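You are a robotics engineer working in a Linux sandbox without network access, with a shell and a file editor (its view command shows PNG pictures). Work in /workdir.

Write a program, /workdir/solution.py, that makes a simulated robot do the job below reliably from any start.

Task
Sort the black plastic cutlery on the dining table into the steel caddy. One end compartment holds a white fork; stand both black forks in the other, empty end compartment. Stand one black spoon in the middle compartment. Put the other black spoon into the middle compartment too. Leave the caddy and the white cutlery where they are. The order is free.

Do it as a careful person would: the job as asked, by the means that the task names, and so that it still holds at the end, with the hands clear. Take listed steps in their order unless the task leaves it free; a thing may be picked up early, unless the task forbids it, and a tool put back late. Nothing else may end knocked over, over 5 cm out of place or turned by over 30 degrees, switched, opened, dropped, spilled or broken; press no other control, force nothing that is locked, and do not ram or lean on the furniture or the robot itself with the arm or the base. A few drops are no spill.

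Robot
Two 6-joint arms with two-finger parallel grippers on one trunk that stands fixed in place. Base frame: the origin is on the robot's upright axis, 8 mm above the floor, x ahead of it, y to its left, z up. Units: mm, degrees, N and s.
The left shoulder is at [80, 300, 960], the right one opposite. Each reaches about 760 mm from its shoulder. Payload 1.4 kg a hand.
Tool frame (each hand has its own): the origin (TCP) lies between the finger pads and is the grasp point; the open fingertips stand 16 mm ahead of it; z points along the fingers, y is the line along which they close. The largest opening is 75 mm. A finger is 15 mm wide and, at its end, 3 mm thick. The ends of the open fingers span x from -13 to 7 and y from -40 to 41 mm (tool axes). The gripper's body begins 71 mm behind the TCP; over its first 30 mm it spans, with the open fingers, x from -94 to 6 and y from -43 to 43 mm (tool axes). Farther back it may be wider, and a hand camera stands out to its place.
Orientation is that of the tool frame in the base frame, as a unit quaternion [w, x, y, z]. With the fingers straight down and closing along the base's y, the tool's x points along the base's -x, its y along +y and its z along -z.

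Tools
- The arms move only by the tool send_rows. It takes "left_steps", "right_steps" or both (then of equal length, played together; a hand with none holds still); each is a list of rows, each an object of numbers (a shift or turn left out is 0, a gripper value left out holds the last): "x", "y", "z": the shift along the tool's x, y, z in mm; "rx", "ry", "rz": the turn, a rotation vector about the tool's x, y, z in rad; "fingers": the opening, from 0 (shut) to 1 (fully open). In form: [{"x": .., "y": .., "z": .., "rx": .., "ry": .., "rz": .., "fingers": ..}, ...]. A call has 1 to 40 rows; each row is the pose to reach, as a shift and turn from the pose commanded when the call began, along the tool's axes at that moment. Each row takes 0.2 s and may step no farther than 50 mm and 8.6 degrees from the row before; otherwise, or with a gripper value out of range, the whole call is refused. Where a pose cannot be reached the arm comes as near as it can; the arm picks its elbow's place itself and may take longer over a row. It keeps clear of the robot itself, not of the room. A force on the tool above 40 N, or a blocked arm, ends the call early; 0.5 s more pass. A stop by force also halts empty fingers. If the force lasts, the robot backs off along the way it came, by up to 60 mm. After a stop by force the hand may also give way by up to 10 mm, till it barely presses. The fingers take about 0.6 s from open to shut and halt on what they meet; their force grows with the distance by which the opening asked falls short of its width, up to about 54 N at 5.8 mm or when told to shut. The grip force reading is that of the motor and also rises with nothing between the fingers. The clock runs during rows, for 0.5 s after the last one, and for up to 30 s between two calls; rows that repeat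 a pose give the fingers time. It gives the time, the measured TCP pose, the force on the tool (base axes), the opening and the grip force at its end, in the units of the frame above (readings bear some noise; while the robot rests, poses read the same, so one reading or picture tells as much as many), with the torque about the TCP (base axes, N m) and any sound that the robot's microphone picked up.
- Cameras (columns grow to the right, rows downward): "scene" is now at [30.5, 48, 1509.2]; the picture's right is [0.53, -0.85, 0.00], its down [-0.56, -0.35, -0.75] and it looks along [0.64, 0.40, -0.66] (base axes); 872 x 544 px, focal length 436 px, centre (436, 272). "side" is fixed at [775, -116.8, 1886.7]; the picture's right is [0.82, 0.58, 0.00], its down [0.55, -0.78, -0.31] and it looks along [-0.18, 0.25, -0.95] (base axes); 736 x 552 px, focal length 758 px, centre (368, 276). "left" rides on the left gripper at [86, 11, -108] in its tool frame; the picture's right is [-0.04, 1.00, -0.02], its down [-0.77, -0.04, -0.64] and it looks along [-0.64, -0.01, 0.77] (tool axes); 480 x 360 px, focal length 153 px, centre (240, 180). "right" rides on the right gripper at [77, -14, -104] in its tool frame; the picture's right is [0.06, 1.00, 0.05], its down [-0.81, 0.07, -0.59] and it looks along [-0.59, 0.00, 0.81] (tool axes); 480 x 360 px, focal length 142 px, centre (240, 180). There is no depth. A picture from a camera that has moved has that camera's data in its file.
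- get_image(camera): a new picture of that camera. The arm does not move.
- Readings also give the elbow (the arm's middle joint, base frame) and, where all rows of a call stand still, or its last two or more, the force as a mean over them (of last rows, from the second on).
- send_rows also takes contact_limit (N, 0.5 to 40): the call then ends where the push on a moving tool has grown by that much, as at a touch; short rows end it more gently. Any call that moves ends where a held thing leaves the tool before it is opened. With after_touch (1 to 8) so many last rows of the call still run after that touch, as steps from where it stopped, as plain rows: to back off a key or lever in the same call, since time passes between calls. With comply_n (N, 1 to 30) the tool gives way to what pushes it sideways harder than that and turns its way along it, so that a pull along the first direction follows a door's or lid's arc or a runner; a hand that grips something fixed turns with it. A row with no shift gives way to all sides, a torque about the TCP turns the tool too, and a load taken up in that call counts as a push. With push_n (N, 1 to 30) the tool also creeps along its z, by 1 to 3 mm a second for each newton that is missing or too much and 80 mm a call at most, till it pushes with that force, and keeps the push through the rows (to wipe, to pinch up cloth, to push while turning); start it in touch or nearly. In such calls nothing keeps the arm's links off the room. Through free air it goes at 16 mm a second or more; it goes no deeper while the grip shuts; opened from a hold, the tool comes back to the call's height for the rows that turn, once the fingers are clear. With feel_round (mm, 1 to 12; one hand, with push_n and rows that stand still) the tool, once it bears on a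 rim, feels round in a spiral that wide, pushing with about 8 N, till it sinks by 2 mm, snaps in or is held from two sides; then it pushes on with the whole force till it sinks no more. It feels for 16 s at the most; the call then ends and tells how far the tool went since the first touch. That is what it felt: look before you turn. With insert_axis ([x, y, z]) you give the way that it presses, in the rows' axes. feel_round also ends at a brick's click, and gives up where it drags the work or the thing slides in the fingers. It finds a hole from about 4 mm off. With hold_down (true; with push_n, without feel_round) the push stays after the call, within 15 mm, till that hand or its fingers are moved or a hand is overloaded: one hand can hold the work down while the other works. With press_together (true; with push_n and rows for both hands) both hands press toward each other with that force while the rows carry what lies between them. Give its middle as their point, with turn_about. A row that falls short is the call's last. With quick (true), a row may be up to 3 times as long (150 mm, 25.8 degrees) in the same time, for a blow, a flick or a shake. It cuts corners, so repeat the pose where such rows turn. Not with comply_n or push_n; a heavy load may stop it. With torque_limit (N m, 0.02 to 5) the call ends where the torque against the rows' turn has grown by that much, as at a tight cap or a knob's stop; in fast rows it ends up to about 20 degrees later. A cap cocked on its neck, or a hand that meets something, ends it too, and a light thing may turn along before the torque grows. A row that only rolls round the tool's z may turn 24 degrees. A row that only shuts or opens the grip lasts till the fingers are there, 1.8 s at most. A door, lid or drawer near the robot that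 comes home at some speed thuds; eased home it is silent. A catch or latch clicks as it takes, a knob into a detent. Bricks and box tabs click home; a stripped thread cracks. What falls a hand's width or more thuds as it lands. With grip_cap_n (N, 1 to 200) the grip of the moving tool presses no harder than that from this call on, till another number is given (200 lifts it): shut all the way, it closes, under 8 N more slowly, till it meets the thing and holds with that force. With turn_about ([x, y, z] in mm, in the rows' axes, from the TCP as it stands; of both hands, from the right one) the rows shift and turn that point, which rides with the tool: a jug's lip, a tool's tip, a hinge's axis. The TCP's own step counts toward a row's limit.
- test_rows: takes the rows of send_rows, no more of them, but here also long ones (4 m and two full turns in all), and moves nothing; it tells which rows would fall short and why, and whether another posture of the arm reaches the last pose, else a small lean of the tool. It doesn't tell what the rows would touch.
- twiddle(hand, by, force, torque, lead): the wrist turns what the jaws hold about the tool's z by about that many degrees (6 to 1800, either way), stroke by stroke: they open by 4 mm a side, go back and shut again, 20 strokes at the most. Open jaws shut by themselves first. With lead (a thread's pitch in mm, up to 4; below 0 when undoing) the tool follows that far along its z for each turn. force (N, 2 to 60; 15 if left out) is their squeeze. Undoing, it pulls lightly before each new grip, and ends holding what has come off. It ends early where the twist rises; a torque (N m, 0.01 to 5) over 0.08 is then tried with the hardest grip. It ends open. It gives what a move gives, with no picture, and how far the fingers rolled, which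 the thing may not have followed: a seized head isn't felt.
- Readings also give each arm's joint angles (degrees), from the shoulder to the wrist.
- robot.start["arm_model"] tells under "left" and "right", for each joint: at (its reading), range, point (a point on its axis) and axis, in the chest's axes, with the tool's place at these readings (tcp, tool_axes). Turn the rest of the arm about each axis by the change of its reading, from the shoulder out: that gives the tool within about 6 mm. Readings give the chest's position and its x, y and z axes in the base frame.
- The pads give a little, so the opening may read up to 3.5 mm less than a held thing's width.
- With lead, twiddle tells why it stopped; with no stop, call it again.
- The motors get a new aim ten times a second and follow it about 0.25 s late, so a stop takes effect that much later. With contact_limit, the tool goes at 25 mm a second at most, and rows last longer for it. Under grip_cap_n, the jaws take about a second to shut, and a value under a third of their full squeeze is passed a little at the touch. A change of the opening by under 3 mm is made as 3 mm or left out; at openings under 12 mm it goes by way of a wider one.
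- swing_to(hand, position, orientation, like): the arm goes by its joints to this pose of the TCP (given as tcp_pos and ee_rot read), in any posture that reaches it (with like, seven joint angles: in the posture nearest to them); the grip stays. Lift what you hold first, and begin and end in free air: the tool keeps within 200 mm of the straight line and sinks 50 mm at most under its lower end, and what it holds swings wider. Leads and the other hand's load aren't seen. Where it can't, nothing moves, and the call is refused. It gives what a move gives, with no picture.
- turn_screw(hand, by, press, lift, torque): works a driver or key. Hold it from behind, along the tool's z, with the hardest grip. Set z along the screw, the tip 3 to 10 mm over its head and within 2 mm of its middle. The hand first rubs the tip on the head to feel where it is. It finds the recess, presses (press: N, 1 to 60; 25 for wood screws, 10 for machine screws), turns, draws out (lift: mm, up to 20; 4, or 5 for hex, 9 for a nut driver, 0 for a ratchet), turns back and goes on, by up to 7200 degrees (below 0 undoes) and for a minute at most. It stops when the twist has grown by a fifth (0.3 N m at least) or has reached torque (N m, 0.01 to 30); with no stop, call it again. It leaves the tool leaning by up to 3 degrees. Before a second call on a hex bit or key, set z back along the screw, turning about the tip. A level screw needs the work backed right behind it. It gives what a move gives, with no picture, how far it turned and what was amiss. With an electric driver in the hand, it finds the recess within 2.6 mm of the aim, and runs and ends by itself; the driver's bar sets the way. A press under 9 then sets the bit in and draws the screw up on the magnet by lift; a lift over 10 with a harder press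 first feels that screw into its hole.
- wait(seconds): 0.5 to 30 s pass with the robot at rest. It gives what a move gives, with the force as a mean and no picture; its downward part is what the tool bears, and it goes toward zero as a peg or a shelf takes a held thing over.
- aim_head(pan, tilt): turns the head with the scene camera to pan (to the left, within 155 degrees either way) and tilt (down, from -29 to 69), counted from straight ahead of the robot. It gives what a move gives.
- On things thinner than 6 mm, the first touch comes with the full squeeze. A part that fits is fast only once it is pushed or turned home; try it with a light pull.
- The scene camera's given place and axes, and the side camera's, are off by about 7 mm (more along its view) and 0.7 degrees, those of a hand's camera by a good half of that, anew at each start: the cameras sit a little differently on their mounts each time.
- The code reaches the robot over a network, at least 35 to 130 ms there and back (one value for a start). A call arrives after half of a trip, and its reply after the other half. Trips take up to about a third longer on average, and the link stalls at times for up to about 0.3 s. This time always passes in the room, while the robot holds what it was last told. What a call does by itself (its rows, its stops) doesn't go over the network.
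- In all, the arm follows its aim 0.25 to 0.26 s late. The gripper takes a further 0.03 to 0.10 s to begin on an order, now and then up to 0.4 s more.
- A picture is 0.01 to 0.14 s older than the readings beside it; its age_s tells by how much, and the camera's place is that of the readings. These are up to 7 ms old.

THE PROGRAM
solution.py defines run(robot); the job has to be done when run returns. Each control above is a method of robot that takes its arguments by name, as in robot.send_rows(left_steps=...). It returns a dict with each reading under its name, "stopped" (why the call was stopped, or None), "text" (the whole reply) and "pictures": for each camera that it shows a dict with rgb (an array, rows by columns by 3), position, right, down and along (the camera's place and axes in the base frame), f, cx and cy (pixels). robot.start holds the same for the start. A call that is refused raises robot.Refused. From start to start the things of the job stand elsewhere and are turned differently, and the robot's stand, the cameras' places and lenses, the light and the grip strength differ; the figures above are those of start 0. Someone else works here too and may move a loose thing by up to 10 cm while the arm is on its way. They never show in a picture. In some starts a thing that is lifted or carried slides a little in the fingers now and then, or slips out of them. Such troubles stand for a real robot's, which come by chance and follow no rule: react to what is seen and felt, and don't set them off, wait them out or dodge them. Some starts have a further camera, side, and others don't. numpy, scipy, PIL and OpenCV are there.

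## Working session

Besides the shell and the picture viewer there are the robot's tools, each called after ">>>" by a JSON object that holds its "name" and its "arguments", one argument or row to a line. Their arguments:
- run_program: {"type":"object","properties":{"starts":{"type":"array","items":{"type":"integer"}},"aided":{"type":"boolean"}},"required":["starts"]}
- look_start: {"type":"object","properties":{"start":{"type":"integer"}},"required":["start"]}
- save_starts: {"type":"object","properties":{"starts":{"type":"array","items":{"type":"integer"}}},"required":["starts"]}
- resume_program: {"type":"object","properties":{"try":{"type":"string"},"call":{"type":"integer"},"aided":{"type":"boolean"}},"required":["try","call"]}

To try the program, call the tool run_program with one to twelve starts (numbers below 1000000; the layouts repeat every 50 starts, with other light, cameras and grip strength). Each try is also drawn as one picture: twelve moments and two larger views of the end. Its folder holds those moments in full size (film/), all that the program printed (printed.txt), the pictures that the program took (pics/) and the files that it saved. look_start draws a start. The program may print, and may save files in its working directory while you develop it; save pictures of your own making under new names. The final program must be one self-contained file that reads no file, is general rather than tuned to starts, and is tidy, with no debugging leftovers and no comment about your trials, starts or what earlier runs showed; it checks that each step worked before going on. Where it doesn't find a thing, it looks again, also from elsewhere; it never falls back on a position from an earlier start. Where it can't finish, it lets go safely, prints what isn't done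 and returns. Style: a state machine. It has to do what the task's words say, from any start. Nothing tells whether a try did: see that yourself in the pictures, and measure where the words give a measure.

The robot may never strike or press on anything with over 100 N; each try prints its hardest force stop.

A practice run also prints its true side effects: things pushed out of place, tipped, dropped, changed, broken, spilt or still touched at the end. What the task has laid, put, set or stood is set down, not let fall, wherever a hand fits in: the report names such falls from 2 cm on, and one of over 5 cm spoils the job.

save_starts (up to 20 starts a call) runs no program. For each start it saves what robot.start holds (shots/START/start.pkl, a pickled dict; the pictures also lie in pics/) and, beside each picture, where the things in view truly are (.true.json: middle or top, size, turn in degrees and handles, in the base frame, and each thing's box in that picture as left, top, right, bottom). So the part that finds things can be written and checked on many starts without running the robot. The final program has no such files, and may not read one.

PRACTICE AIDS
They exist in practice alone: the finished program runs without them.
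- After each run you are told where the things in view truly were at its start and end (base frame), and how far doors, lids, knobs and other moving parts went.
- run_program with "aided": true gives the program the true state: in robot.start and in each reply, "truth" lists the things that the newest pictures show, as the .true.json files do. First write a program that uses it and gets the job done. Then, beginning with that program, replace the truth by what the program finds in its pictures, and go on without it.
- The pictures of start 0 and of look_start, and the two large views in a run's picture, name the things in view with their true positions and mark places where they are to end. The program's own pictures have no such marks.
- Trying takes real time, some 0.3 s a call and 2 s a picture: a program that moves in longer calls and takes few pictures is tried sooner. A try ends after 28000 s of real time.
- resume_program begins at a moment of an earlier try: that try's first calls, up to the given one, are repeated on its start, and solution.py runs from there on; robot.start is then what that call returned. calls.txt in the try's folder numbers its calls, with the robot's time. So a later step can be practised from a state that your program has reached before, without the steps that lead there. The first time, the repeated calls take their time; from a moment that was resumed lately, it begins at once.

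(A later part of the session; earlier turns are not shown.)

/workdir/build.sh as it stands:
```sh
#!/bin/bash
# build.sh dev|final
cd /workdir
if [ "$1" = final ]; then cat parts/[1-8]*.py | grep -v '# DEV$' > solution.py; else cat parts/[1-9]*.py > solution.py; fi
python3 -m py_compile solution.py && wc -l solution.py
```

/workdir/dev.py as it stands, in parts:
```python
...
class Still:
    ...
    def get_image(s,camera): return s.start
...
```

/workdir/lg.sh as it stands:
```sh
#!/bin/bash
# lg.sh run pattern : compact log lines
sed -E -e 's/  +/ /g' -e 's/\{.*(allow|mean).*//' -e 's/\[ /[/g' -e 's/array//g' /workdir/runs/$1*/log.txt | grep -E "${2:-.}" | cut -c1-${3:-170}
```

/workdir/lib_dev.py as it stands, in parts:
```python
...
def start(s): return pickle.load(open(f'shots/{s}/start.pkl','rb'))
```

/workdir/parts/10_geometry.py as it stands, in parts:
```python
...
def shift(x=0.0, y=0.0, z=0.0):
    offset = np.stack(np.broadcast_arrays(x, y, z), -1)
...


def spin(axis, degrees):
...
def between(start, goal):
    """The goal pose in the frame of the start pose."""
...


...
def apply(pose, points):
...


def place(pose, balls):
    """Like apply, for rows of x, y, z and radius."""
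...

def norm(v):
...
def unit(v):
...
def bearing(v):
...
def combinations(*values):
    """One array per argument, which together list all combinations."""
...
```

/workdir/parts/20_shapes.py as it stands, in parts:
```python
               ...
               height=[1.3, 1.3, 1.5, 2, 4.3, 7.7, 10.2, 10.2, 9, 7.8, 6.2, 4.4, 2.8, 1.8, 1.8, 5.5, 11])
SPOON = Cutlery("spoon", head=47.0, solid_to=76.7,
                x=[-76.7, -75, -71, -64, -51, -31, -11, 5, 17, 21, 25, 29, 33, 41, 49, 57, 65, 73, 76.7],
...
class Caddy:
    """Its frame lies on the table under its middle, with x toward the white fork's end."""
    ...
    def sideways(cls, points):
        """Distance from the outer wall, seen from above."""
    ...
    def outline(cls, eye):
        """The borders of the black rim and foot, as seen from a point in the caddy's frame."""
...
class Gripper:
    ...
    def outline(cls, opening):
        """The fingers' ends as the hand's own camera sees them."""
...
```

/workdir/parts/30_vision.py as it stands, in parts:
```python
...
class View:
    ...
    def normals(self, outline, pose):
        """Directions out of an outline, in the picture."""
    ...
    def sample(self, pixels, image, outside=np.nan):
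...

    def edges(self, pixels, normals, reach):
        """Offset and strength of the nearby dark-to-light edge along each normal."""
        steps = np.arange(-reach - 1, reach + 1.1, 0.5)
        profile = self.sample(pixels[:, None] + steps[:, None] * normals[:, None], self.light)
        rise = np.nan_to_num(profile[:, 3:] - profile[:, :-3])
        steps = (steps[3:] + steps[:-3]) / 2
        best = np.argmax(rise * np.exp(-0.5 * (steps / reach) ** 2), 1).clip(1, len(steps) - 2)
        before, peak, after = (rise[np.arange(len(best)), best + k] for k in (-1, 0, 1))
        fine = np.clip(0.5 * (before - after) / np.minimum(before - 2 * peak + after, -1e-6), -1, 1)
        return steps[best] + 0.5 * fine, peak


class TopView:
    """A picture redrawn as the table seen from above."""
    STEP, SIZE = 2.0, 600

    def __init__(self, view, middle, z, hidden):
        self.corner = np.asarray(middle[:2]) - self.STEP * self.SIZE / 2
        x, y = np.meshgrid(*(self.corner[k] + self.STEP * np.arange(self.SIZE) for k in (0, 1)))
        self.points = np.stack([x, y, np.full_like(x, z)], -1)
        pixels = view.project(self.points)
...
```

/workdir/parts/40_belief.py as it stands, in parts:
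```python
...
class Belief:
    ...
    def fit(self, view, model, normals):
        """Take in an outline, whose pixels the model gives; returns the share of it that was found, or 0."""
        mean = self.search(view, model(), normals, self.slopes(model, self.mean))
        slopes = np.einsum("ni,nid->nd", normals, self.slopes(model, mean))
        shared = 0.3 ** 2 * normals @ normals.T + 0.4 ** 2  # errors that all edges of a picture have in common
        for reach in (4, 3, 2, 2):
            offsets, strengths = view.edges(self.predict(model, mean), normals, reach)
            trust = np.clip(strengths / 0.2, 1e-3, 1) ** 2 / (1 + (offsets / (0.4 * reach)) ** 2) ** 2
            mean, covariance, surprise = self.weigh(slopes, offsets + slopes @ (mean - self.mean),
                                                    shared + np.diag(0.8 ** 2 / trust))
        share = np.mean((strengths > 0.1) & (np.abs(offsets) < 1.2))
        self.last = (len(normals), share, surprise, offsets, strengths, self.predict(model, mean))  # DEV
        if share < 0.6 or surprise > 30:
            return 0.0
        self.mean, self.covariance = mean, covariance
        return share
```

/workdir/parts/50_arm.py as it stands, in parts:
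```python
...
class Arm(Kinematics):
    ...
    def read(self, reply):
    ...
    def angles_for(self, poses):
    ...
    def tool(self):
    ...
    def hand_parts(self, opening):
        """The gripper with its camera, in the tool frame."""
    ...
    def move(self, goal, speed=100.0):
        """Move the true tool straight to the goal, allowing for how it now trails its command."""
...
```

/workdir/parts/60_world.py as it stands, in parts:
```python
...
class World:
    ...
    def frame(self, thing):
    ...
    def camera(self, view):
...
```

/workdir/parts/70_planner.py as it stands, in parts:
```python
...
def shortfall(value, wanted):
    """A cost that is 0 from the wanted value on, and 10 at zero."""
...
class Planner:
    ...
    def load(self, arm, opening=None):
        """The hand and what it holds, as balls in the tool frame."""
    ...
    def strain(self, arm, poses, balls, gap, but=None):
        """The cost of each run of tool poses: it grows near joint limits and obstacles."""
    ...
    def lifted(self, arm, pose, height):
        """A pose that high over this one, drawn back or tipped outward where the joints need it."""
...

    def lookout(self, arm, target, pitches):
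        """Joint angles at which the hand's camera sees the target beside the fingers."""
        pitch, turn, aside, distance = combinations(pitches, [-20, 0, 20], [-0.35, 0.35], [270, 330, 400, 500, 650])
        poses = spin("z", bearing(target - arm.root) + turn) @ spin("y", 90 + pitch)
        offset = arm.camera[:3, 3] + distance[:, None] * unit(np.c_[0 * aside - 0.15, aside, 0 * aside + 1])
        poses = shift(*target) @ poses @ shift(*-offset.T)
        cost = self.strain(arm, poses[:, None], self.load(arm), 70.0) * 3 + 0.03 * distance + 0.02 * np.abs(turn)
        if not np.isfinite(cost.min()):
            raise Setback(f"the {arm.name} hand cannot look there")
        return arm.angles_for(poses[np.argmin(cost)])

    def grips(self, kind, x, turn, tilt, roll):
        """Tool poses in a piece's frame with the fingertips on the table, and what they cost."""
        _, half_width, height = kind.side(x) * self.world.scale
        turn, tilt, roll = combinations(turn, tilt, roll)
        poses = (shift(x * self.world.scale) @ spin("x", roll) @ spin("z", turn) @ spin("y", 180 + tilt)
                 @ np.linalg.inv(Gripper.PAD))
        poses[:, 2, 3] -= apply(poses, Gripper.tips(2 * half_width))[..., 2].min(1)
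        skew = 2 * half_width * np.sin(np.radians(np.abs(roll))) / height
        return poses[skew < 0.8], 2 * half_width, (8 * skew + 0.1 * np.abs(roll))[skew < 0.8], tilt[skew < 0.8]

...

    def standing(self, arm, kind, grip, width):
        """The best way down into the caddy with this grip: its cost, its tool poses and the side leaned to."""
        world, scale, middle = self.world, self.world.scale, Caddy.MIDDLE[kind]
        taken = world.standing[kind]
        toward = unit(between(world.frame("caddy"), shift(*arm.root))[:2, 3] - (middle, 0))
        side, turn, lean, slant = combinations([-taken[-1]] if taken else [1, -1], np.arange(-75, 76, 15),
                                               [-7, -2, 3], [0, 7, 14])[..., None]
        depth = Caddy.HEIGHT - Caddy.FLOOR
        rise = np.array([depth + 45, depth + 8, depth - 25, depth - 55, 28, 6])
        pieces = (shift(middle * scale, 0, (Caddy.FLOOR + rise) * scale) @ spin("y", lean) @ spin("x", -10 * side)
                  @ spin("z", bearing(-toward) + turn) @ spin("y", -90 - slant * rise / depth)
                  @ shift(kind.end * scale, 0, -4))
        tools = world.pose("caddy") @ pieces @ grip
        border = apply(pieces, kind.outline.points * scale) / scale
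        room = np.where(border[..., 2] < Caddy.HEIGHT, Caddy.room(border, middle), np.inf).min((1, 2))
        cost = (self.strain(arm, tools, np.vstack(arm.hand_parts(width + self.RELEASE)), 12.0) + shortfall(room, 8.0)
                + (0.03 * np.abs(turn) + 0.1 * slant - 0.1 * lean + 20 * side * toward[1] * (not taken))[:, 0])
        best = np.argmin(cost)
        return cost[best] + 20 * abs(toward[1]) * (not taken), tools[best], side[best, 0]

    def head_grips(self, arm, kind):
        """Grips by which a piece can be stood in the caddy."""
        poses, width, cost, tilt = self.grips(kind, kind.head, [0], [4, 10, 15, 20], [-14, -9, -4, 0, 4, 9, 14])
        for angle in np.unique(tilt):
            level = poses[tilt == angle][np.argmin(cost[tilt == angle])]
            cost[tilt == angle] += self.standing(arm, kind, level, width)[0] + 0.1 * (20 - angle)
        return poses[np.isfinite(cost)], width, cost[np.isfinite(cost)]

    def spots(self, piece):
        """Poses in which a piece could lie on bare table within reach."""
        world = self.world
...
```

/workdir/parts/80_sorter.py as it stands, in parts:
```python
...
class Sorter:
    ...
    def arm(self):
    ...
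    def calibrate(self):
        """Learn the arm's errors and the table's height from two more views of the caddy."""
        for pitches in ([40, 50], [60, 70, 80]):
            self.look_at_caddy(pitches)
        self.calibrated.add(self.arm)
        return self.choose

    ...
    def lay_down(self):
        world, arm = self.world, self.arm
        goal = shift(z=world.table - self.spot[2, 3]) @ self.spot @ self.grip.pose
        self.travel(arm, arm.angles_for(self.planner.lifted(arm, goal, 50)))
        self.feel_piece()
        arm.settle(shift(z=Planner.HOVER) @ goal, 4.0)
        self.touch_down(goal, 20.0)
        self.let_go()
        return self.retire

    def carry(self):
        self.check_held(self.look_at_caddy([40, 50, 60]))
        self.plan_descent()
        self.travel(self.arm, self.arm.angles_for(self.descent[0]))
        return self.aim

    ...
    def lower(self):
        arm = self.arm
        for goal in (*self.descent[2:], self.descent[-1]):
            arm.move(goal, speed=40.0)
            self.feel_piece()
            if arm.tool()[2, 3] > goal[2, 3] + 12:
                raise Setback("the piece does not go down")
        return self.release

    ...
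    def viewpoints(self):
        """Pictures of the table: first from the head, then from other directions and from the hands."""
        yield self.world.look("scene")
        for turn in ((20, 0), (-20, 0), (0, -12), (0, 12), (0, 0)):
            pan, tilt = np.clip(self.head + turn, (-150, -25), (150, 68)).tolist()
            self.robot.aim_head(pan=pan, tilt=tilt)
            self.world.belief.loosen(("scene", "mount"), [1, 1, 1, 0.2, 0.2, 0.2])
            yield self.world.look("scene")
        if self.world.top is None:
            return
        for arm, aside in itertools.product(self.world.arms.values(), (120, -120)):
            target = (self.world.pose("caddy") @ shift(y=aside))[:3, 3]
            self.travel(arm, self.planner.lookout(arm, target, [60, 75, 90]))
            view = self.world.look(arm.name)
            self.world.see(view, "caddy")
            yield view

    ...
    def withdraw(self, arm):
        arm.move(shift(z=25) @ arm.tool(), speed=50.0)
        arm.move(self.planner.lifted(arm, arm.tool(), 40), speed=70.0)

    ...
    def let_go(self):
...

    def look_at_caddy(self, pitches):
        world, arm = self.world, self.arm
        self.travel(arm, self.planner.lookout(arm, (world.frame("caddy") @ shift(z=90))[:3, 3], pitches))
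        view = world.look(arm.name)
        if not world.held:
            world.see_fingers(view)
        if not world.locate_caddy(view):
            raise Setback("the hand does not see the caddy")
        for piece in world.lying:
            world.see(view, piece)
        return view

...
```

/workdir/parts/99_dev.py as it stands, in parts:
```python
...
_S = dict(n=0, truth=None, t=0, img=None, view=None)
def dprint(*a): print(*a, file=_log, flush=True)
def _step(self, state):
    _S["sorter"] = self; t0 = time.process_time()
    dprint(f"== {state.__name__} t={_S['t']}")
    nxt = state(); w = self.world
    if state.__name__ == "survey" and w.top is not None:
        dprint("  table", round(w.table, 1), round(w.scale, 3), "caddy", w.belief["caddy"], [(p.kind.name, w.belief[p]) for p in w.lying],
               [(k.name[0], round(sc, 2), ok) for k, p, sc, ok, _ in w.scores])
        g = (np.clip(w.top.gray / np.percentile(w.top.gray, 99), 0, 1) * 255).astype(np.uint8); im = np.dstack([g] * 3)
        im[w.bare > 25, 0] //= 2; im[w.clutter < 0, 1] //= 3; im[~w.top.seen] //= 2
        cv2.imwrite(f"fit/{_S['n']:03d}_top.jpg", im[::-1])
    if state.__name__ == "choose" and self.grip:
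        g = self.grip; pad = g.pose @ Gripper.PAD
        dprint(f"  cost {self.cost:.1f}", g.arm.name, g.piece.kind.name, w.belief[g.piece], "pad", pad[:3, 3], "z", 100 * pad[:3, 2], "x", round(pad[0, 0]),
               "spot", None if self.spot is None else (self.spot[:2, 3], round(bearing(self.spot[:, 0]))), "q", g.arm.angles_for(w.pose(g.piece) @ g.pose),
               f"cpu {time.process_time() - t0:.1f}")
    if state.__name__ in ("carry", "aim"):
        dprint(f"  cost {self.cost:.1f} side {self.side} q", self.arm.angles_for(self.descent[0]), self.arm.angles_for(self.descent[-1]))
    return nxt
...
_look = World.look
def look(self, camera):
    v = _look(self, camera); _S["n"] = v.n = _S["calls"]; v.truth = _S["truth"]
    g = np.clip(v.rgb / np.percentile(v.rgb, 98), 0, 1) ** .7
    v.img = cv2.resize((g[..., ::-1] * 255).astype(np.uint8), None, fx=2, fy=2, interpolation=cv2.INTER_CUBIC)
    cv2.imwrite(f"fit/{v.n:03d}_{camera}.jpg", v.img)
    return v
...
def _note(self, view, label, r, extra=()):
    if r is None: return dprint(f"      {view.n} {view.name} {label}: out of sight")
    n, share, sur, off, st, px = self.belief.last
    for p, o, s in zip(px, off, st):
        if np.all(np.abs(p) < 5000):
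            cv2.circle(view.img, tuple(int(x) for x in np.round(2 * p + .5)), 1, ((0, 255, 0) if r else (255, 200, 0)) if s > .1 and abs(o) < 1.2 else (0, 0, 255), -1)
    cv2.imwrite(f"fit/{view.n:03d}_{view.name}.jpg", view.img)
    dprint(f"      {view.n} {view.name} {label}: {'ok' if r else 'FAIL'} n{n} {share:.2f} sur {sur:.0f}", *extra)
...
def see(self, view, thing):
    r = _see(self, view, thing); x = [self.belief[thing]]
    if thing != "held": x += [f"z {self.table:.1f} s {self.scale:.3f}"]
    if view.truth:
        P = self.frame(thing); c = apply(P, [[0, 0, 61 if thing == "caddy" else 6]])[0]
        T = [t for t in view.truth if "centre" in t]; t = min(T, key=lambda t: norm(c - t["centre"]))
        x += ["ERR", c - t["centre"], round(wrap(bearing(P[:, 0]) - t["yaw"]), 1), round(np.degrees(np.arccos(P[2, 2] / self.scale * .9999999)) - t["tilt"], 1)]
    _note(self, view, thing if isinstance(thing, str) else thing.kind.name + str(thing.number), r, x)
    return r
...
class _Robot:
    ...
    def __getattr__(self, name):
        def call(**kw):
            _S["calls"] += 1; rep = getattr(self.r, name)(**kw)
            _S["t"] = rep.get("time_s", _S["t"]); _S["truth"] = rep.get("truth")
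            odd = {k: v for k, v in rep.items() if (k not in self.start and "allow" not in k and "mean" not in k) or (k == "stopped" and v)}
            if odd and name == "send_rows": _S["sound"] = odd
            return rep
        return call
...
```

```bash
cd /workdir && python3 - <<'EOF'
p='parts/30_vision.py'; s=open(p).read()
i=s.index('    def edges('); j=s.index('class TopView')
s=s[:i]+'''    def edges(self, pixels, normals, reach):
        """Offset and strength of the nearby edge along each normal; a black one counts more than a shadow's."""
        steps = np.arange(-reach - 2, reach + 2.1, 0.5)
        lines = pixels[:, None] + steps[:, None] * normals[:, None]
        ratio, rise = (np.nan_to_num(profile[:, 3:] - profile[:, :-3])
                       for profile in (self.sample(lines, self.light), self.sample(lines, self.gray)))
        steps, rows = (steps[3:] + steps[:-3]) / 2, np.arange(len(pixels))
        chosen = np.argmax(ratio * np.exp(-0.5 * (steps / reach) ** 2), 1)
        best = np.argmax(rise * (np.abs(steps - steps[chosen, None] - 0.25) < 1), 1).clip(1, len(steps) - 2)
        before, peak, after = (rise[rows, best + k] for k in (-1, 0, 1))
        fine = np.clip(0.5 * (before - after) / np.minimum(before - 2 * peak + after, -1e-6), -0.5, 0.5)
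        return steps[best] + 0.5 * fine, ratio[rows, chosen]


'''+s[j:]
open(p,'w').write(s)
p='parts/40_belief.py'; s=open(p).read()
s=s.replace("(np.abs(offsets) < 1.2))","(np.abs(offsets) < 1.4))")
open(p,'w').write(s)
p='parts/20_shapes.py'; s=open(p).read()
s=s.replace('"spoon", head=47.0','"spoon", head=51.0')
open(p,'w').write(s)
p='parts/70_planner.py'; s=open(p).read()
i=s.index('    def standing('); j=s.index('    def head_grips')
s=s[:i]+'''    def standing(self, arm, kind, grip, width):
        """The best way down into the caddy with this grip: its cost, its tool poses and the side leaned to.

        The two pieces of a kind lean on opposite walls, the first on the one farther from the arm.
        """
        world, scale, middle = self.world, self.world.scale, Caddy.MIDDLE[kind]
        taken, hand = world.standing[kind], np.vstack(arm.hand_parts(width + self.RELEASE))
        toward = unit(between(world.frame("caddy"), shift(*arm.root))[:2, 3] - (middle, 0))
        side, turn, lean, slant = combinations([-taken[-1]] if taken else [1, -1], np.arange(-75, 76, 15),
                                               [-7, -3, 0], [0, 7, 14])[..., None]
        heading, depth = bearing(-toward) + turn, Caddy.HEIGHT - Caddy.FLOOR
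        aside = 15 - 0.8 * width / 2 * np.abs(np.cos(np.radians(heading))).clip(0.4)
        rise = np.array([depth + 45, depth + 10, depth - 25, depth - 55, 28, 10, 2])
        pieces = (shift(middle * scale, side * aside * scale, (Caddy.FLOOR + rise) * scale) @ spin("y", lean)
                  @ spin("x", -10 * side) @ spin("z", heading) @ spin("y", -90 - slant * rise / depth)
                  @ shift(kind.end * scale, 0, -4))
        balls = place(pieces[:, -1] @ grip, hand) / scale
        lowest = np.where(Caddy.sideways(balls) < 5, balls[..., 2] - balls[..., 3], np.inf).min(1)
        short = np.maximum(Caddy.HEIGHT + 3 - lowest, 0)[:, None]  # where the hand would meet the rim first
        pieces = shift(z=scale * np.maximum(rise[-1] + short - rise, 0)) @ pieces
        tools = world.pose("caddy") @ pieces @ grip
        border = apply(pieces, kind.outline.points * scale) / scale
        room = np.where(border[..., 2] < Caddy.HEIGHT, Caddy.room(border, middle), np.inf).min((1, 2))
        nearer = 0 if taken else np.maximum(side * toward[1], 0)
        cost = (self.strain(arm, tools, hand, 12.0) + shortfall(room, 6.0)
                + (0.03 * np.abs(turn) + 0.1 * slant - 0.2 * lean + 0.5 * short + 40 * nearer)[:, 0])
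        best = np.argmin(cost)
        return cost[best], tools[best], side[best, 0]

'''+s[j:]
open(p,'w').write(s)
p='parts/80_sorter.py'; s=open(p).read()
s=s.replace('''        for goal in (*self.descent[2:], self.descent[-1]):''','''        for goal in self.descent[2:]:''')
s=s.replace('''        self.let_go()
        self.world.standing[self.grip.piece.kind].append(self.side)
        self.arm.move(shift(z=15) @ self.arm.tool() @ shift(z=-35), speed=40.0)
''','''        along = self.world.pose("held")[:3, 0]
        self.let_go()
        self.world.standing[self.grip.piece.kind].append(self.side)
        self.arm.move(shift(*35 * along) @ self.arm.tool(), speed=40.0)
        self.arm.move(shift(z=15) @ self.arm.tool() @ shift(z=-30), speed=50.0)
''')
s=s.replace('''        arm.move(shift(z=25) @ arm.tool(), speed=50.0)
        arm.move(self.planner.lifted(arm, arm.tool(), 40), speed=70.0)''','''        for height, speed in ((25, 50.0), (45, 80.0)):
            arm.move(self.planner.lifted(arm, arm.tool(), height), speed)''')
open(p,'w').write(s)
p='parts/99_dev.py'; s=open(p).read()
s=s.replace('''        T = [t for t in view.truth if "centre" in t]; t = min(T, key=lambda t: norm(c - t["centre"]))
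        x +=''','''        T = [t for t in view.truth if "centre" in t and (thing != "caddy" or "caddy" in t["name"])]
        t = min(T, key=lambda t: norm(c - t["centre"]), default=None)
        if t: x +=''')
s=s.replace('''    v = _look(self, camera); _S["n"] = v.n = _S["calls"]; v.truth = _S["truth"]
''','''    v = _look(self, camera); _S["n"] = v.n = _S["calls"]; v.truth = _S["truth"]
    pickle.dump(dict(pic=_S["pic"], truth=v.truth, mean=self.belief.mean, cov=self.belief.covariance, blocks={str(k): b for k, b in self.belief.blocks.items()},
                     pose=v.pose, standing={k.name: s for k, s in self.standing.items()}, read=_S.get("read")), open(f"fit/{v.n:03d}_{camera}.pkl", "wb"))
''')
s=s.replace('''_S["truth"] = rep.get("truth")
''','''_S["truth"] = rep.get("truth")
            if name == "get_image": _S["pic"] = {k: v for k, v in rep["pictures"][kw["camera"]].items() if k != "rgb"}
            else: _S["read"] = {k: v for k, v in rep.items() if k not in ("pictures", "truth")}
''')
s=s.replace("abs(o) < 1.2","abs(o) < 1.4")
open(p,'w').write(s)
EOF
bash build.sh dev; df -h /workdir | tail -1; du -sh runs/009*; ls runs/009*/ runs/009*/pics | head -24 | tr '\n' ' '
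```

```text
1366 solution.py
/dev/vda        252G  1.8G   80G   3% /
32M	runs/009_start6
runs/009_start6/: calls.txt film film.png fit log.txt pics printed.txt solution.py  runs/009_start6/pics: 000_left.json 000_left.png 000_right.json 000_right.png 000_scene.json 000_scene.png 000_side.json 000_side.png 005_scene.json 005_scene.png 008_left.json 008_left.png 010_left.json 
```

>>> {"name": "run_program", "arguments": {
  "starts": [0,4,7,13],
  "aided": true
}}

```text
start 0: the program ran to its end; ended at 253 s after 99 calls; force stops 0; side effects: none; picture: runs/010_start0/film.png
truly, at the start (base frame, mm): plastic fork middle [664.0, 0.0, 800.0], turned -31.0 degrees; left caddy compartment top [762.0, 179.0, 804.0], turned -9.0 degrees; plastic fork middle [630.0, 155.0, 800.0], turned 87.0 degrees; plastic spoon middle [770.0, 310.0, 800.0], turned -164.0 degrees; middle caddy compartment top [819.0, 170.0, 804.0], turned -9.0 degrees; plastic spoon middle [547.0, 365.0, 800.0], turned 102.0 degrees; plastic fork middle [787.0, -119.0, 800.0], turned 91.0 degrees; cutlery caddy middle [819.0, 170.0, 856.0], turned -9.0 degrees
truly, at the end (base frame, mm): plastic fork middle [664.0, 0.0, 800.0], turned -31.0 degrees; left caddy compartment top [762.0, 179.0, 804.0], turned -9.0 degrees; plastic fork middle [630.0, 155.0, 800.0], turned 87.0 degrees; plastic spoon middle [770.0, 310.0, 800.0], turned -164.0 degrees; middle caddy compartment top [819.0, 170.0, 804.0], turned -9.0 degrees; plastic spoon middle [547.0, 365.0, 800.0], turned 102.0 degrees
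calibrate: the left hand cannot look there
calibrate: the left hand cannot look there
calibrate: the left hand cannot look there
calibrate: the left hand cannot look there
calibrate: the left hand cannot look there
calibrate: the left hand cannot look there
calibrate: the left hand cannot look there
calibrate: the left hand cannot look there
calibrate: the left hand cannot look there
calibrate: the left hand cannot look there
calibrate: the left hand cannot look there
calibrate: the left hand cannot look there
calibrate: the left hand cannot look there
calibrate: the left hand cannot look there
calibrate: the left hand cannot look there
calibrate: the left hand cannot look there
Not done: 2 black fork(s) not in the caddy.
Not done: 2 black spoon(s) not in the caddy.

start 4: the program ran to its end; ended at 367 s after 141 calls; force stops 0; side effects: none; picture: runs/010_start4/film.png
truly, at the start (base frame, mm): plastic fork middle [274.0, -280.0, 745.0], turned -105.0 degrees; left caddy compartment top [493.0, -99.0, 749.0], turned -15.0 degrees; plastic fork middle [362.0, -103.0, 745.0], turned -139.0 degrees; plastic spoon middle [488.0, 116.0, 745.0], turned -41.0 degrees; middle caddy compartment top [548.0, -114.0, 749.0], turned -15.0 degrees; plastic spoon middle [308.0, 89.0, 745.0], turned 133.0 degrees; plastic fork middle [502.0, -367.0, 745.0], turned 86.0 degrees; plastic fork middle [521.0, -344.0, 743.0], turned 89.0 degrees; plastic fork middle [536.0, -341.0, 751.0], turned 61.0 degrees; plastic spoon middle [541.0, -375.0, 751.0], turned 62.0 degrees; plastic fork middle [549.0, -339.0, 745.0], turned 83.0 degrees; plastic spoon middle [579.0, -346.0, 750.0], turned 107.0 degrees; plastic spoon middle [596.0, -303.0, 745.0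], turned 96.0 degrees; plastic fork middle [575.0, -403.0, 745.0], turned 94.0 degrees; cutlery caddy middle [548.0, -114.0, 800.0], turned -15.0 degrees; plastic fork middle [599.0, -409.0, 748.0], turned 71.0 degrees
truly, at the end (base frame, mm): plastic fork middle [274.0, -280.0, 745.0], turned -105.0 degrees; left caddy compartment top [493.0, -99.0, 749.0], turned -15.0 degrees; plastic fork middle [362.0, -103.0, 745.0], turned -139.0 degrees; plastic spoon middle [488.0, 116.0, 745.0], turned -41.0 degrees; middle caddy compartment top [548.0, -114.0, 749.0], turned -15.0 degrees; plastic spoon middle [560.0, -92.0, 824.0], turned 71.0 degrees
calibrate: the left hand cannot look there
calibrate: the left hand cannot look there
calibrate: the left hand cannot look there
calibrate: the left hand cannot look there
calibrate: the left hand cannot look there
calibrate: the left hand cannot look there
calibrate: the left hand cannot look there
calibrate: the left hand cannot look there
calibrate: the left hand cannot look there
calibrate: the left hand cannot look there
calibrate: the left hand cannot look there
calibrate: the left hand cannot look there
calibrate: the left hand cannot look there
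calibrate: the left hand cannot look there
calibrate: the left hand cannot look there
calibrate: the left hand cannot look there
Not done: 2 black fork(s) not in the caddy.
Not done: 1 black spoon(s) not in the caddy.

start 7: the program ran to its end; ended at 410 s after 184 calls; force stops 0; side effects: none; picture: runs/010_start7/film.png
truly, at the start (base frame, mm): plastic fork middle [460.0, -119.0, 753.0], turned 31.0 degrees; left caddy compartment top [540.0, 126.0, 757.0], turned 0.0 degrees; plastic fork middle [479.0, 40.0, 753.0], turned -89.0 degrees; plastic spoon middle [430.0, 302.0, 753.0], turned -45.0 degrees; middle caddy compartment top [598.0, 126.0, 757.0], turned 0.0 degrees; plastic spoon middle [327.0, 293.0, 753.0], turned -90.0 degrees; plastic fork middle [589.0, -168.0, 753.0], turned 98.0 degrees; cutlery caddy middle [598.0, 126.0, 809.0], turned 0.0 degrees; plastic fork middle [603.0, -142.0, 751.0], turned 101.0 degrees; plastic fork middle [618.0, -135.0, 759.0], turned 72.0 degrees; plastic spoon middle [630.0, -168.0, 759.0], turned 73.0 degrees; plastic fork middle [655.0, 147.0, 834.0], turned 91.0 degrees; plastic fork middle [630.0, -131.0, 753.0], turned 95.0 degrees; plastic fork middle [668.0, -189.0, 753.0], turned 106.0 degrees; small flowered vase middle [594.0, 529.0, 782.0], turned -4.0 degrees; plastic spoon middle [661.0, -131.0, 758.0], turned 119.0 degrees
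truly, at the end (base frame, mm): plastic fork middle [460.0, -119.0, 753.0], turned 31.0 degrees; left caddy compartment top [540.0, 126.0, 757.0], turned 0.0 degrees; plastic fork middle [479.0, 40.0, 753.0], turned -89.0 degrees; plastic spoon middle [591.0, 125.0, 820.0], turned 129.0 degrees; middle caddy compartment top [598.0, 126.0, 757.0], turned 0.0 degrees; plastic spoon middle [601.0, 100.0, 833.0], turned -69.0 degrees
lower: the piece does not go down
calibrate: the right hand cannot look there
calibrate: the right hand cannot look there
calibrate: the right hand cannot look there
calibrate: the right hand cannot look there
calibrate: the right hand cannot look there
calibrate: the right hand cannot look there
calibrate: the right hand cannot look there
calibrate: the right hand cannot look there
calibrate: the right hand cannot look there
calibrate: the right hand cannot look there
calibrate: the right hand cannot look there
calibrate: the right hand cannot look there
calibrate: the right hand cannot look there
calibrate: the right hand cannot look there
calibrate: the right hand cannot look there
Not done: 2 black fork(s) not in the caddy.

start 13: the program ran to its end; ended at 282 s after 99 calls; force stops 0; side effects: none; picture: runs/010_start13/film.png
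truly, at the start (base frame, mm): plastic fork middle [453.0, -449.0, 791.0], turned -68.0 degrees; left caddy compartment top [634.0, -491.0, 794.0], turned -34.0 degrees; plastic fork middle [508.0, -428.0, 791.0], turned 134.0 degrees; plastic spoon middle [764.0, -370.0, 791.0], turned -155.0 degrees; middle caddy compartment top [681.0, -523.0, 794.0], turned -34.0 degrees; plastic spoon middle [516.0, -241.0, 791.0], turned -136.0 degrees; cutlery caddy middle [681.0, -523.0, 845.0], turned -34.0 degrees; plastic fork middle [443.0, -677.0, 791.0], turned 44.0 degrees; plastic fork middle [474.0, -673.0, 789.0], turned 47.0 degrees; plastic fork middle [489.0, -682.0, 796.0], turned 18.0 degrees; plastic fork middle [500.0, -690.0, 791.0], turned 40.0 degrees; plastic fork middle [740.0, -537.0, 870.0], turned 65.0 degrees; plastic spoon middle [468.0, -712.0, 795.0], turned 19.0 degrees; plastic spoon middle [519.0, -716.0, 795.0], turned 65.0 degrees; plastic spoon middle [562.0, -695.0, 791.0], turned 54.0 degrees
truly, at the end (base frame, mm): plastic fork middle [453.0, -449.0, 791.0], turned -68.0 degrees; left caddy compartment top [634.0, -491.0, 794.0], turned -34.0 degrees; plastic fork middle [508.0, -428.0, 791.0], turned 134.0 degrees; plastic spoon middle [764.0, -370.0, 791.0], turned -155.0 degrees; middle caddy compartment top [681.0, -523.0, 794.0], turned -34.0 degrees; plastic spoon middle [516.0, -241.0, 791.0], turned -136.0 degrees
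calibrate: the right hand cannot look there
calibrate: the right hand cannot look there
calibrate: the right hand cannot look there
calibrate: the right hand cannot look there
calibrate: the right hand cannot look there
calibrate: the right hand cannot look there
calibrate: the right hand cannot look there
calibrate: the right hand cannot look there
calibrate: the right hand cannot look there
calibrate: the right hand cannot look there
calibrate: the right hand cannot look there
calibrate: the right hand cannot look there
calibrate: the right hand cannot look there
calibrate: the right hand cannot look there
calibrate: the right hand cannot look there
calibrate: the right hand cannot look there
Not done: 2 black fork(s) not in the caddy.
Not done: 2 black spoon(s) not in the caddy.
```

```bash
cd /workdir && python3 - <<'EOF'
p='parts/70_planner.py'; s=open(p).read()
i=s.index('    def lookout('); j=s.index('    def grips(')
s=s[:i]+'''    def lookout(self, arm, target, steepness):
        """Joint angles at which the hand's camera sees the target beside the fingers, about that steeply."""
        pitch, turn, aside, distance = combinations(np.arange(20, 101, 10), [-20, 0, 20], [-0.5, 0.5],
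                                                    [260, 310, 370, 440, 520, 620, 750, 900])
        heading = bearing(target - arm.root) + turn - np.degrees(aside)
        offset = arm.camera[:3, 3] + distance[:, None] * unit(np.c_[0 * aside - 0.25, aside, 0 * aside + 1])
        poses = shift(*target) @ spin("z", heading) @ spin("y", 90 + pitch) @ shift(*-offset.T)
        cost = (3 * self.strain(arm, poses[:, None], self.load(arm), 70.0) + 0.03 * distance + 0.02 * np.abs(turn)
                + 0.15 * np.abs(pitch - steepness) + 5 * shortfall(poses[:, 2, 3] - self.world.table - 130, 70.0))
        return arm.angles_for(poses[np.argmin(cost)])

'''+s[j:]
open(p,'w').write(s)
p='parts/80_sorter.py'; s=open(p).read()
s=s.replace('''        for pitches in ([40, 50], [60, 70, 80]):
            self.look_at_caddy(pitches)''','''        for steepness in (70, 40):
            self.look_at_caddy(steepness)''')
s=s.replace("self.look_at_caddy([40, 50, 60])","self.look_at_caddy(45)").replace("target, [60, 75, 90])","target, 80)")
s=s.replace("def look_at_caddy(self, pitches)","def look_at_caddy(self, steepness)").replace("shift(z=90))[:3, 3], pitches)","shift(z=75))[:3, 3], steepness)")
open(p,'w').write(s)
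p='parts/99_dev.py'; s=open(p).read()
s=s.replace('''def dprint(*a): print(*a, file=_log, flush=True)''','''import builtins
def dprint(*a): builtins.print(*a, file=_log, flush=True)
def print(*a): dprint("!!", *a)''')
s=s.replace('''        g = (np.clip(w.top.gray''','''        C = np.linalg.inv(w.pose("caddy"))
        dprint("  IN", [(t["name"][8], apply(C, [t["centre"]])[0].round(), t["tilt"], t["foot_top_z"][1] - t["foot_top_z"][0]) for t in _S["truth"] or [] if "plastic" in t["name"] and t["centre"][2] > w.table + 35])
        g = (np.clip(w.top.gray''')
open(p,'w').write(s)
EOF
bash build.sh dev; bash lg.sh 010_start7 'tip|held:|caddy:|side' 125 | sed -n '8,50p'
```

```text
1370 solution.py
 25 left caddy: ok n66 0.94 sur 2 [600.5 124.7 359.8] z 748.8 s 1.001 ERR [2.5 -1.3 0.9] -0.2 0.0
 25 left held: ok n52 0.96 sur 0 [-1. 0.1 1.8 -1. 1.2 1.1] ERR [2.5 -0.3 2. ] 1.0 -1.4
 26 l n10 tool [589.9 126.8 295.1] lag [-2.5 -1.8 -0.2] 0.4 w 32.4 tip [-2.9 -14. 166.8] 
 cost 5.5 side -1.0 q [-3.2 49.4 40.2 55. 66.4 49.1] [-7.5 53.8 61.6 34.6 56.2 52. ]
 27 scene caddy: ok n72 0.96 sur 0 [600. 124.6 359.8] z 748.9 s 1.001 ERR [2. -1.4 1. ] -0.2 0.0
 28 left held: ok n59 1.00 sur 0 [-1.5 0. 2.3 -1.2 1.4 1.1] ERR [0.9 0.1 3.7] 39.3 -1.3
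 27 scene held: out of sight
 29 l n1 tool [593.3 128.4 297.1] lag [-1.3 -2.4 2. ] 0.4 w 32.4 tip [2.5 -12.5 169.1] 
 30 l n2 tool [592.7 127.8 257.7] lag [-0.3 1.6 -0.8] 0.5 w 32.4 tip [-1.2 -10.1 129.3] 
 31 l n1 tool [592.5 124.2 256. ] lag [-1.3 1.6 -5.2] 0.9 w 32.4 tip [-1.3 -12.2 127.4] 
 32 l n1 tool [593.8 124.1 257.7] lag [-0.9 1.4 -8. ] 1.4 w 32.4 tip [0.1 -12.8 129.2] 
 cost 5.6 side -1.0 q [-3.1 49.5 40.2 55.1 66.8 49.4] [-7.3 53.9 61.5 34.7 56.6 52.2]
 33 l n5 tool [593.5 119.2 228.9] lag [-0.2 1.9 -4.9] 1.1 w 32.4 tip [0.6 -12.4 100.1] 
 34 l n5 tool [593.2 114.5 208.3] lag [-0.5 1.7 7.6] 0.9 w 32.4 tip [2.4 -14.3 79.5] 
 35 l n2 tool [594.6 117.3 219.4] lag [-0.8 -0.3 1.5] 0.6 w 32.4 tip [0.5 -12.5 90.4] 
 36 l n5 tool [595.9 124.4 250.9] lag [-0.1 -0.4 -7.9] 1.0 w 32.4 tip [0.9 -11.2 122.3] 
 37 l n5 tool [595.3 128.9 295.4] lag [1.2 -1.2 -7.6] 1.0 w 32.4 tip [3.7 -12.8 167.5] 
 38 l n10 tool [547.7 227.9 224.6] lag [1. 0.1 4.1] 0.7 w 32.4 tip [-78.6 115.7 98.6] 
 39 left caddy: ok n64 0.95 sur 0 [600. 124.5 359.8] z 748.9 s 1.000 ERR [2. -1.5 0.9] -0.2 0.0
 39 left held: ok n59 0.95 sur 0 [-1.4 0.1 2.3 -0.8 1.6 1.2] ERR [2.6 -2.3 1.3] 1.3 -2.1
 40 l n10 tool [589.7 128.2 296.6] lag [-2.7 -0.7 1.8] 0.6 w 32.4 tip [-1.8 -12.1 168.6] 
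 cost 5.5 side -1.0 q [-3.1 48.2 42.8 52.6 66.7 48.2] [-7.3 53.3 62.8 33.2 56.5 51.4]
 41 scene caddy: ok n72 0.96 sur 0 [599.8 124.4 359.8] z 748.9 s 1.000 ERR [1.8 -1.6 0.9] -0.2 0.0
 42 left held: ok n59 1.00 sur 0 [-1.6 0. 2.5 -1. 1.7 1.3] ERR [1.2 -0.5 3.3] 41.0 -1.5
 41 scene held: out of sight
 43 l n1 tool [592.6 129. 295.8] lag [-1.9 -0.7 3. ] 0.5 w 32.4 tip [1.3 -12.9 168.1] 
 44 l n2 tool [592.1 126.3 252.8] lag [-1.2 1.7 -4.5] 0.9 w 32.4 tip [-2.5 -11.4 124.4] 
 45 l n1 tool [593.7 124.1 257.9] lag [-0.8 1.5 -6.9] 1.0 w 32.4 tip [1.2 -13.2 129.6] 
 cost 5.6 side -1.0 q [-3. 48.5 42.2 53.2 66.9 48.5] [-7.3 53.5 62.5 33.6 56.7 51.7]
 46 l n5 tool [594.1 119.4 232.8] lag [0.8 1.9 0.2] 0.5 w 32.4 tip [1.8 -12.6 104.1] 
 47 l n5 tool [593. 114.2 204.5] lag [0.8 1.1 8.9] 0.7 w 32.4 tip [0.9 -13.4 75.6] 
 48 l n5 tool [594.1 112.7 163.7] lag [1.2 2.6 6.5] 0.8 w 32.4 tip [-1.1 -11.7 34.6] 
 49 l n3 tool [595.1 107.5 151. ] lag [0.8 1.2 9.5] 1.0 w 32.4 tip [-0.2 -14. 22. ] 
 50 l n2 tool [594.9 107.3 141.1] lag [-0.2 0.7 10.6] 0.9 w 32.4 tip [-1.8 -13.6 12. ] 
 51 l n2 tool [595.2 107.5 139. ] lag [0.1 0.9 8.5] 0.9 w 43.4 tip [-1.6 -13.3 9.9] 
 57 scene caddy: ok n77 0.96 sur 0 [599.7 124.4 359.8] z 748.9 s 1.000
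 73 l n3 tool [456.5 268.2 25. ] lag [-0.3 0.3 -7.1] 0.7 w 32.4 tip [-232.9 232.2 10.2] 
 74 l n3 tool [453.9 269.7 69.1] lag [-3.6 1.6 -7.9] 1.1 w 32.4 tip [-235.8 233.4 54.9] 
 75 left held: ok n50 1.00 sur 0 [-0.9 0. 0.6 0.1 0.2 0.9] ERR [0.9 0.6 2.9] 0.1 -0.1
 76 l n11 tool [546.3 226.8 227.4] lag [0.1 -0.9 7. ] 0.6 w 32.4 tip [-110.2 123.6 116.8] 
 77 left caddy: ok n58 0.93 sur 1 [599.2 124.4 359.8] z 749.4 s 0.998 ERR [1.2 -1.6 1.3] -0.2 0.0
 77 left held: ok n40 0.90 sur 0 [-1.5 0. 1.3 0.1 0.1 1. ] ERR [2.9 -1.1 0.8] -0.5 0.3
 78 l n10 tool [584.1 149.1 292.4] lag [-1.2 0.8 3. ] 0.5 w 32.4 tip [2. 2.8 169.7] 
```

```bash
cd /workdir && sed -n '49,54p' runs/010_start7/calls.txt | cut -c1-150; cat parts/[1-6]*.py > solution.py; cat >> solution.py <<'EOF'
def run(robot):
    np.set_printoptions(precision=1,suppress=True)
    def show(tag):
        T={}
        for cam in ('left','scene'):
            for t in robot.get_image(camera=cam)['truth']:
                if 'spoon' in t['name'] and t['centre'][2]>790: T[1]=(t['centre'],t['yaw'],t['tilt'],t['foot_top_z'])
        print(tag,*T.values())
    show('start')
    w=robot.start['left_width']
    robot.send_rows(left_steps=[dict(fingers=(w+11)/75)]*2); show('open')
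    robot.wait(seconds=3); show('wait')
    for k in range(4):
        robot.send_rows(left_steps=[dict(x=-5,z=-1.5),dict(x=-10,z=-3)]); show('up')
    robot.send_rows(left_steps=[dict(x=-4*i,z=-10*i) for i in range(1,6)]); show('back')
    robot.wait(seconds=20); show('wait')
EOF
```

```text
49 72.8 s send_rows
50 73.8 s send_rows
51 74.9 s send_rows
52 76.5 s send_rows
53 77.8 s send_rows
54 79.0 s send_rows
```

>>> {"name": "resume_program", "arguments": {
  "try": "010_start7",
  "call": 50,
  "aided": true
}}

```text
start 7: the program ran to its end; ended at 106 s after 26 calls; force stops 0; side effects: none; picture: runs/011_start7/film.png
truly, at the start (base frame, mm): plastic fork middle [460.0, -119.0, 753.0], turned 31.0 degrees; left caddy compartment top [540.0, 126.0, 757.0], turned 0.0 degrees; plastic fork middle [479.0, 40.0, 753.0], turned -89.0 degrees; plastic spoon middle [430.0, 302.0, 753.0], turned -45.0 degrees; middle caddy compartment top [598.0, 126.0, 757.0], turned 0.0 degrees; plastic spoon middle [327.0, 293.0, 753.0], turned -90.0 degrees; plastic fork middle [589.0, -168.0, 753.0], turned 98.0 degrees; cutlery caddy middle [598.0, 126.0, 809.0], turned 0.0 degrees; plastic fork middle [603.0, -142.0, 751.0], turned 101.0 degrees; plastic fork middle [618.0, -135.0, 759.0], turned 72.0 degrees; plastic spoon middle [630.0, -168.0, 759.0], turned 73.0 degrees; plastic fork middle [655.0, 147.0, 834.0], turned 91.0 degrees; plastic fork middle [630.0, -131.0, 753.0], turned 95.0 degrees; plastic fork middle [668.0, -189.0, 753.0], turned 106.0 degrees; small flowered vase middle [594.0, 529.0, 782.0], turned -4.0 degrees; plastic spoon middle [661.0, -131.0, 758.0], turned 119.0 degrees
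truly, at the end (base frame, mm): plastic fork middle [460.0, -119.0, 753.0], turned 31.0 degrees; left caddy compartment top [540.0, 126.0, 757.0], turned 0.0 degrees; plastic fork middle [479.0, 40.0, 753.0], turned -89.0 degrees; plastic spoon middle [430.0, 302.0, 753.0], turned -45.0 degrees; middle caddy compartment top [598.0, 126.0, 757.0], turned 0.0 degrees; plastic spoon middle [602.0, 101.0, 833.0], turned -78.0 degrees; plastic fork middle [655.0, 147.0, 834.0], turned 91.0 degrees; cutlery caddy middle [598.0, 126.0, 809.0], turned 0.0 degrees; plastic spoon middle [669.0, -86.0, 753.0], turned 108.0 degrees; plastic spoon middle [812.0, 242.0, 765.0], turned -161.0 degrees; plastic spoon middle [808.0, 240.0, 760.0], turned 172.0 degrees; clear plastic bag middle [822.0, 171.0, 751.0], its own corners [[719.0, -48.0, 748.0], [971.0, -21.0, 749.0], [926.0, 394.0, 752.0], [673.0, 368.0, 761.0]], 99% lying open; plastic fork middle [815.0, 223.0, 758.0], turned -171.0 degrees; plastic spoon middle [661.0, -131.0, 758.0], turned 119.0 degrees; plastic fork middle [823.0, 265.0, 763.0], turned 18.0 degrees; plastic fork middle [809.0, 271.0, 754.0], turned -177.0 degrees
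start ([595.0, 107.0, 834.0], -90.0, 82, [756.0, 911.0])
open ([602.0, 101.0, 833.0], -78.0, 78, [755.0, 911.0])
wait ([602.0, 101.0, 833.0], -78.0, 78, [755.0, 911.0])
up ([602.0, 101.0, 833.0], -78.0, 78, [755.0, 911.0])
up ([602.0, 101.0, 833.0], -78.0, 78, [755.0, 911.0])
up ([602.0, 101.0, 833.0], -78.0, 78, [755.0, 911.0])
up ([602.0, 101.0, 833.0], -78.0, 78, [755.0, 911.0])
back ([602.0, 101.0, 833.0], -78.0, 78, [755.0, 911.0])
wait ([602.0, 101.0, 833.0], -78.0, 78, [755.0, 911.0])
```

```bash
cd /workdir && bash lg.sh 010_start7 '^ (8[0-9]|9[0-6]) |side' 125 | tail -21
```

```text
 cost 7.1 side 1.0 q [-19.4 16.5 116. -37.8 -15.6 -13.8] [-19.4 40.7 124.2 -70.2 -15.5 -13.8]
 83 l n5 tool [587.9 145.6 219.9] lag [1.1 -0.1 4.9] 0.6 w 32.4 tip [5.3 -1.7 97.4] 
 84 l n4 tool [585.4 148.9 188.8] lag [1.3 0.9 4.2] 0.6 w 32.4 tip [2.3 2.2 66.1] 
 85 l n4 tool [584.4 147.7 160.2] lag [0.5 0.8 4.2] 0.4 w 32.4 tip [0.9 1. 37.5] 
 86 l n3 tool [584.7 147.6 140.4] lag [-0.2 0.2 2.6] 0.2 w 32.4 tip [1.5 0.5 17.8] 
 87 l n1 tool [584.5 148.6 137.2] lag [-1.3 0.2 2.9] 0.2 w 32.4 tip [1. 1.9 14.5] 
 88 l n2 tool [584.3 148.1 137. ] lag [-1.5 -0.3 2.7] 0.2 w 43.6 tip [0.8 1.4 14.3] 
 89 l n5 tool [586.4 153.7 163.5] lag [-0.3 -1.9 -5.1] 0.3 w 43.6 
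 90 l n4 tool [559.3 158.6 184.2] lag [2.2 0.3 -1.7] 0.4 w 43.6 
 91 l n3 tool [555.5 160. 201.2] lag [-2.1 0.9 -9.6] 0.9 w 43.6 
 92 l n3 tool [557.6 160.6 246. ] lag [-0.8 0. -9.6] 0.8 w 43.6 
 93 l n21 tool [336.8 301.4 783.2] lag [5.6 0.2 -1.8] 0.5 w 43.6 
 94 scene caddy: ok n77 0.96 sur 0 [599.1 124.5 359.8] z 749.5 s 0.998
 94 scene fork0: ok n74 0.93 sur 0 [460.9 -119.4 31. ] z 749.5 s 0.998 ERR [0.9 -0.4 2.5] 0.0 0.0
 94 scene fork1: ok n74 0.93 sur 0 [479. 38.2 -89.4] z 749.5 s 0.998 ERR [0. -1.8 2.5] -0.4 0.0
 94 scene spoon0: FAIL n78 0.40 sur 2 [291.8 -285.6 -89. ] z 749.5 s 0.998 ERR [-168.2 -166.6 2.5] -120.0 0.0
 95 r n25 tool [479.5 148.1 226.1] lag [1.7 -2.1 3.8] 0.3 w 75.0 
 96 right fingers: ok n50 1.00 sur 1 [-1.4 1.4 -3.7 0. -0.1 0. ]
 96 right caddy: ok n63 0.86 sur 4 [598.7 123.3 359.7] z 748.0 s 0.998 ERR [0.7 -2.7 -0.1] -0.3 0.0
 96 right fork0: out of sight
 96 right fork1: out of sight
```

```bash
cd /workdir && sed -i "s/T\[1\]=(t\['centre'\]/T[t['centre'][1]>108]=(t['centre']/" solution.py
```

```text
(no output)
```

>>> {"name": "resume_program", "arguments": {
  "try": "010_start7",
  "call": 87,
  "aided": true
}}

```text
start 7: the program ran to its end; ended at 155 s after 26 calls; force stops 0; side effects: none; picture: runs/012_start7/film.png
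truly, at the start (base frame, mm): plastic fork middle [460.0, -119.0, 753.0], turned 31.0 degrees; left caddy compartment top [540.0, 126.0, 757.0], turned 0.0 degrees; plastic fork middle [479.0, 40.0, 753.0], turned -89.0 degrees; plastic spoon middle [430.0, 302.0, 753.0], turned -45.0 degrees; middle caddy compartment top [598.0, 126.0, 757.0], turned 0.0 degrees; plastic spoon middle [327.0, 293.0, 753.0], turned -90.0 degrees; plastic fork middle [589.0, -168.0, 753.0], turned 98.0 degrees; cutlery caddy middle [598.0, 126.0, 809.0], turned 0.0 degrees; plastic fork middle [603.0, -142.0, 751.0], turned 101.0 degrees; plastic fork middle [618.0, -135.0, 759.0], turned 72.0 degrees; plastic spoon middle [630.0, -168.0, 759.0], turned 73.0 degrees; plastic fork middle [655.0, 147.0, 834.0], turned 91.0 degrees; plastic fork middle [630.0, -131.0, 753.0], turned 95.0 degrees; plastic fork middle [668.0, -189.0, 753.0], turned 106.0 degrees; small flowered vase middle [594.0, 529.0, 782.0], turned -4.0 degrees; plastic spoon middle [661.0, -131.0, 758.0], turned 119.0 degrees
truly, at the end (base frame, mm): plastic fork middle [460.0, -119.0, 753.0], turned 31.0 degrees; left caddy compartment top [540.0, 126.0, 757.0], turned 0.0 degrees; plastic fork middle [479.0, 40.0, 753.0], turned -89.0 degrees; plastic spoon middle [589.0, 134.0, 826.0], turned 159.0 degrees; middle caddy compartment top [598.0, 126.0, 757.0], turned 0.0 degrees; plastic spoon middle [602.0, 101.0, 833.0], turned -78.0 degrees; plastic fork middle [655.0, 147.0, 834.0], turned 91.0 degrees; cutlery caddy middle [598.0, 126.0, 809.0], turned 0.0 degrees; plastic spoon middle [812.0, 242.0, 765.0], turned -161.0 degrees; plastic spoon middle [808.0, 240.0, 760.0], turned 172.0 degrees; plastic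 spoon middle [669.0, -86.0, 753.0], turned 108.0 degrees; plastic fork middle [815.0, 223.0, 758.0], turned -171.0 degrees; clear plastic bag middle [822.0, 171.0, 751.0], its own corners [[719.0, -48.0, 748.0], [971.0, -21.0, 749.0], [926.0, 394.0, 752.0], [673.0, 368.0, 761.0]], 99% lying open; plastic fork middle [809.0, 271.0, 754.0], turned -177.0 degrees; plastic fork middle [823.0, 265.0, 763.0], turned 18.0 degrees; plastic spoon middle [661.0, -131.0, 758.0], turned 119.0 degrees
start ([591.0, 143.0, 838.0], 88.0, 90, [759.0, 916.0]) ([602.0, 101.0, 833.0], -78.0, 78, [755.0, 911.0])
open ([589.0, 134.0, 826.0], 159.0, 113, [751.0, 900.0]) ([602.0, 101.0, 833.0], -78.0, 78, [755.0, 911.0])
wait ([589.0, 134.0, 826.0], 159.0, 113, [751.0, 900.0]) ([602.0, 101.0, 833.0], -78.0, 78, [755.0, 911.0])
up ([589.0, 134.0, 826.0], 159.0, 113, [751.0, 900.0]) ([602.0, 101.0, 833.0], -78.0, 78, [755.0, 911.0])
up ([589.0, 134.0, 826.0], 159.0, 113, [751.0, 900.0]) ([602.0, 101.0, 833.0], -78.0, 78, [755.0, 911.0])
up ([589.0, 134.0, 826.0], 159.0, 113, [751.0, 900.0]) ([602.0, 101.0, 833.0], -78.0, 78, [755.0, 911.0])
up ([589.0, 134.0, 826.0], 159.0, 113, [751.0, 900.0]) ([602.0, 101.0, 833.0], -78.0, 78, [755.0, 911.0])
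back ([589.0, 134.0, 826.0], 159.0, 113, [751.0, 900.0]) ([602.0, 101.0, 833.0], -78.0, 78, [755.0, 911.0])
wait ([589.0, 134.0, 826.0], 159.0, 113, [751.0, 900.0]) ([602.0, 101.0, 833.0], -78.0, 78, [755.0, 911.0])
```

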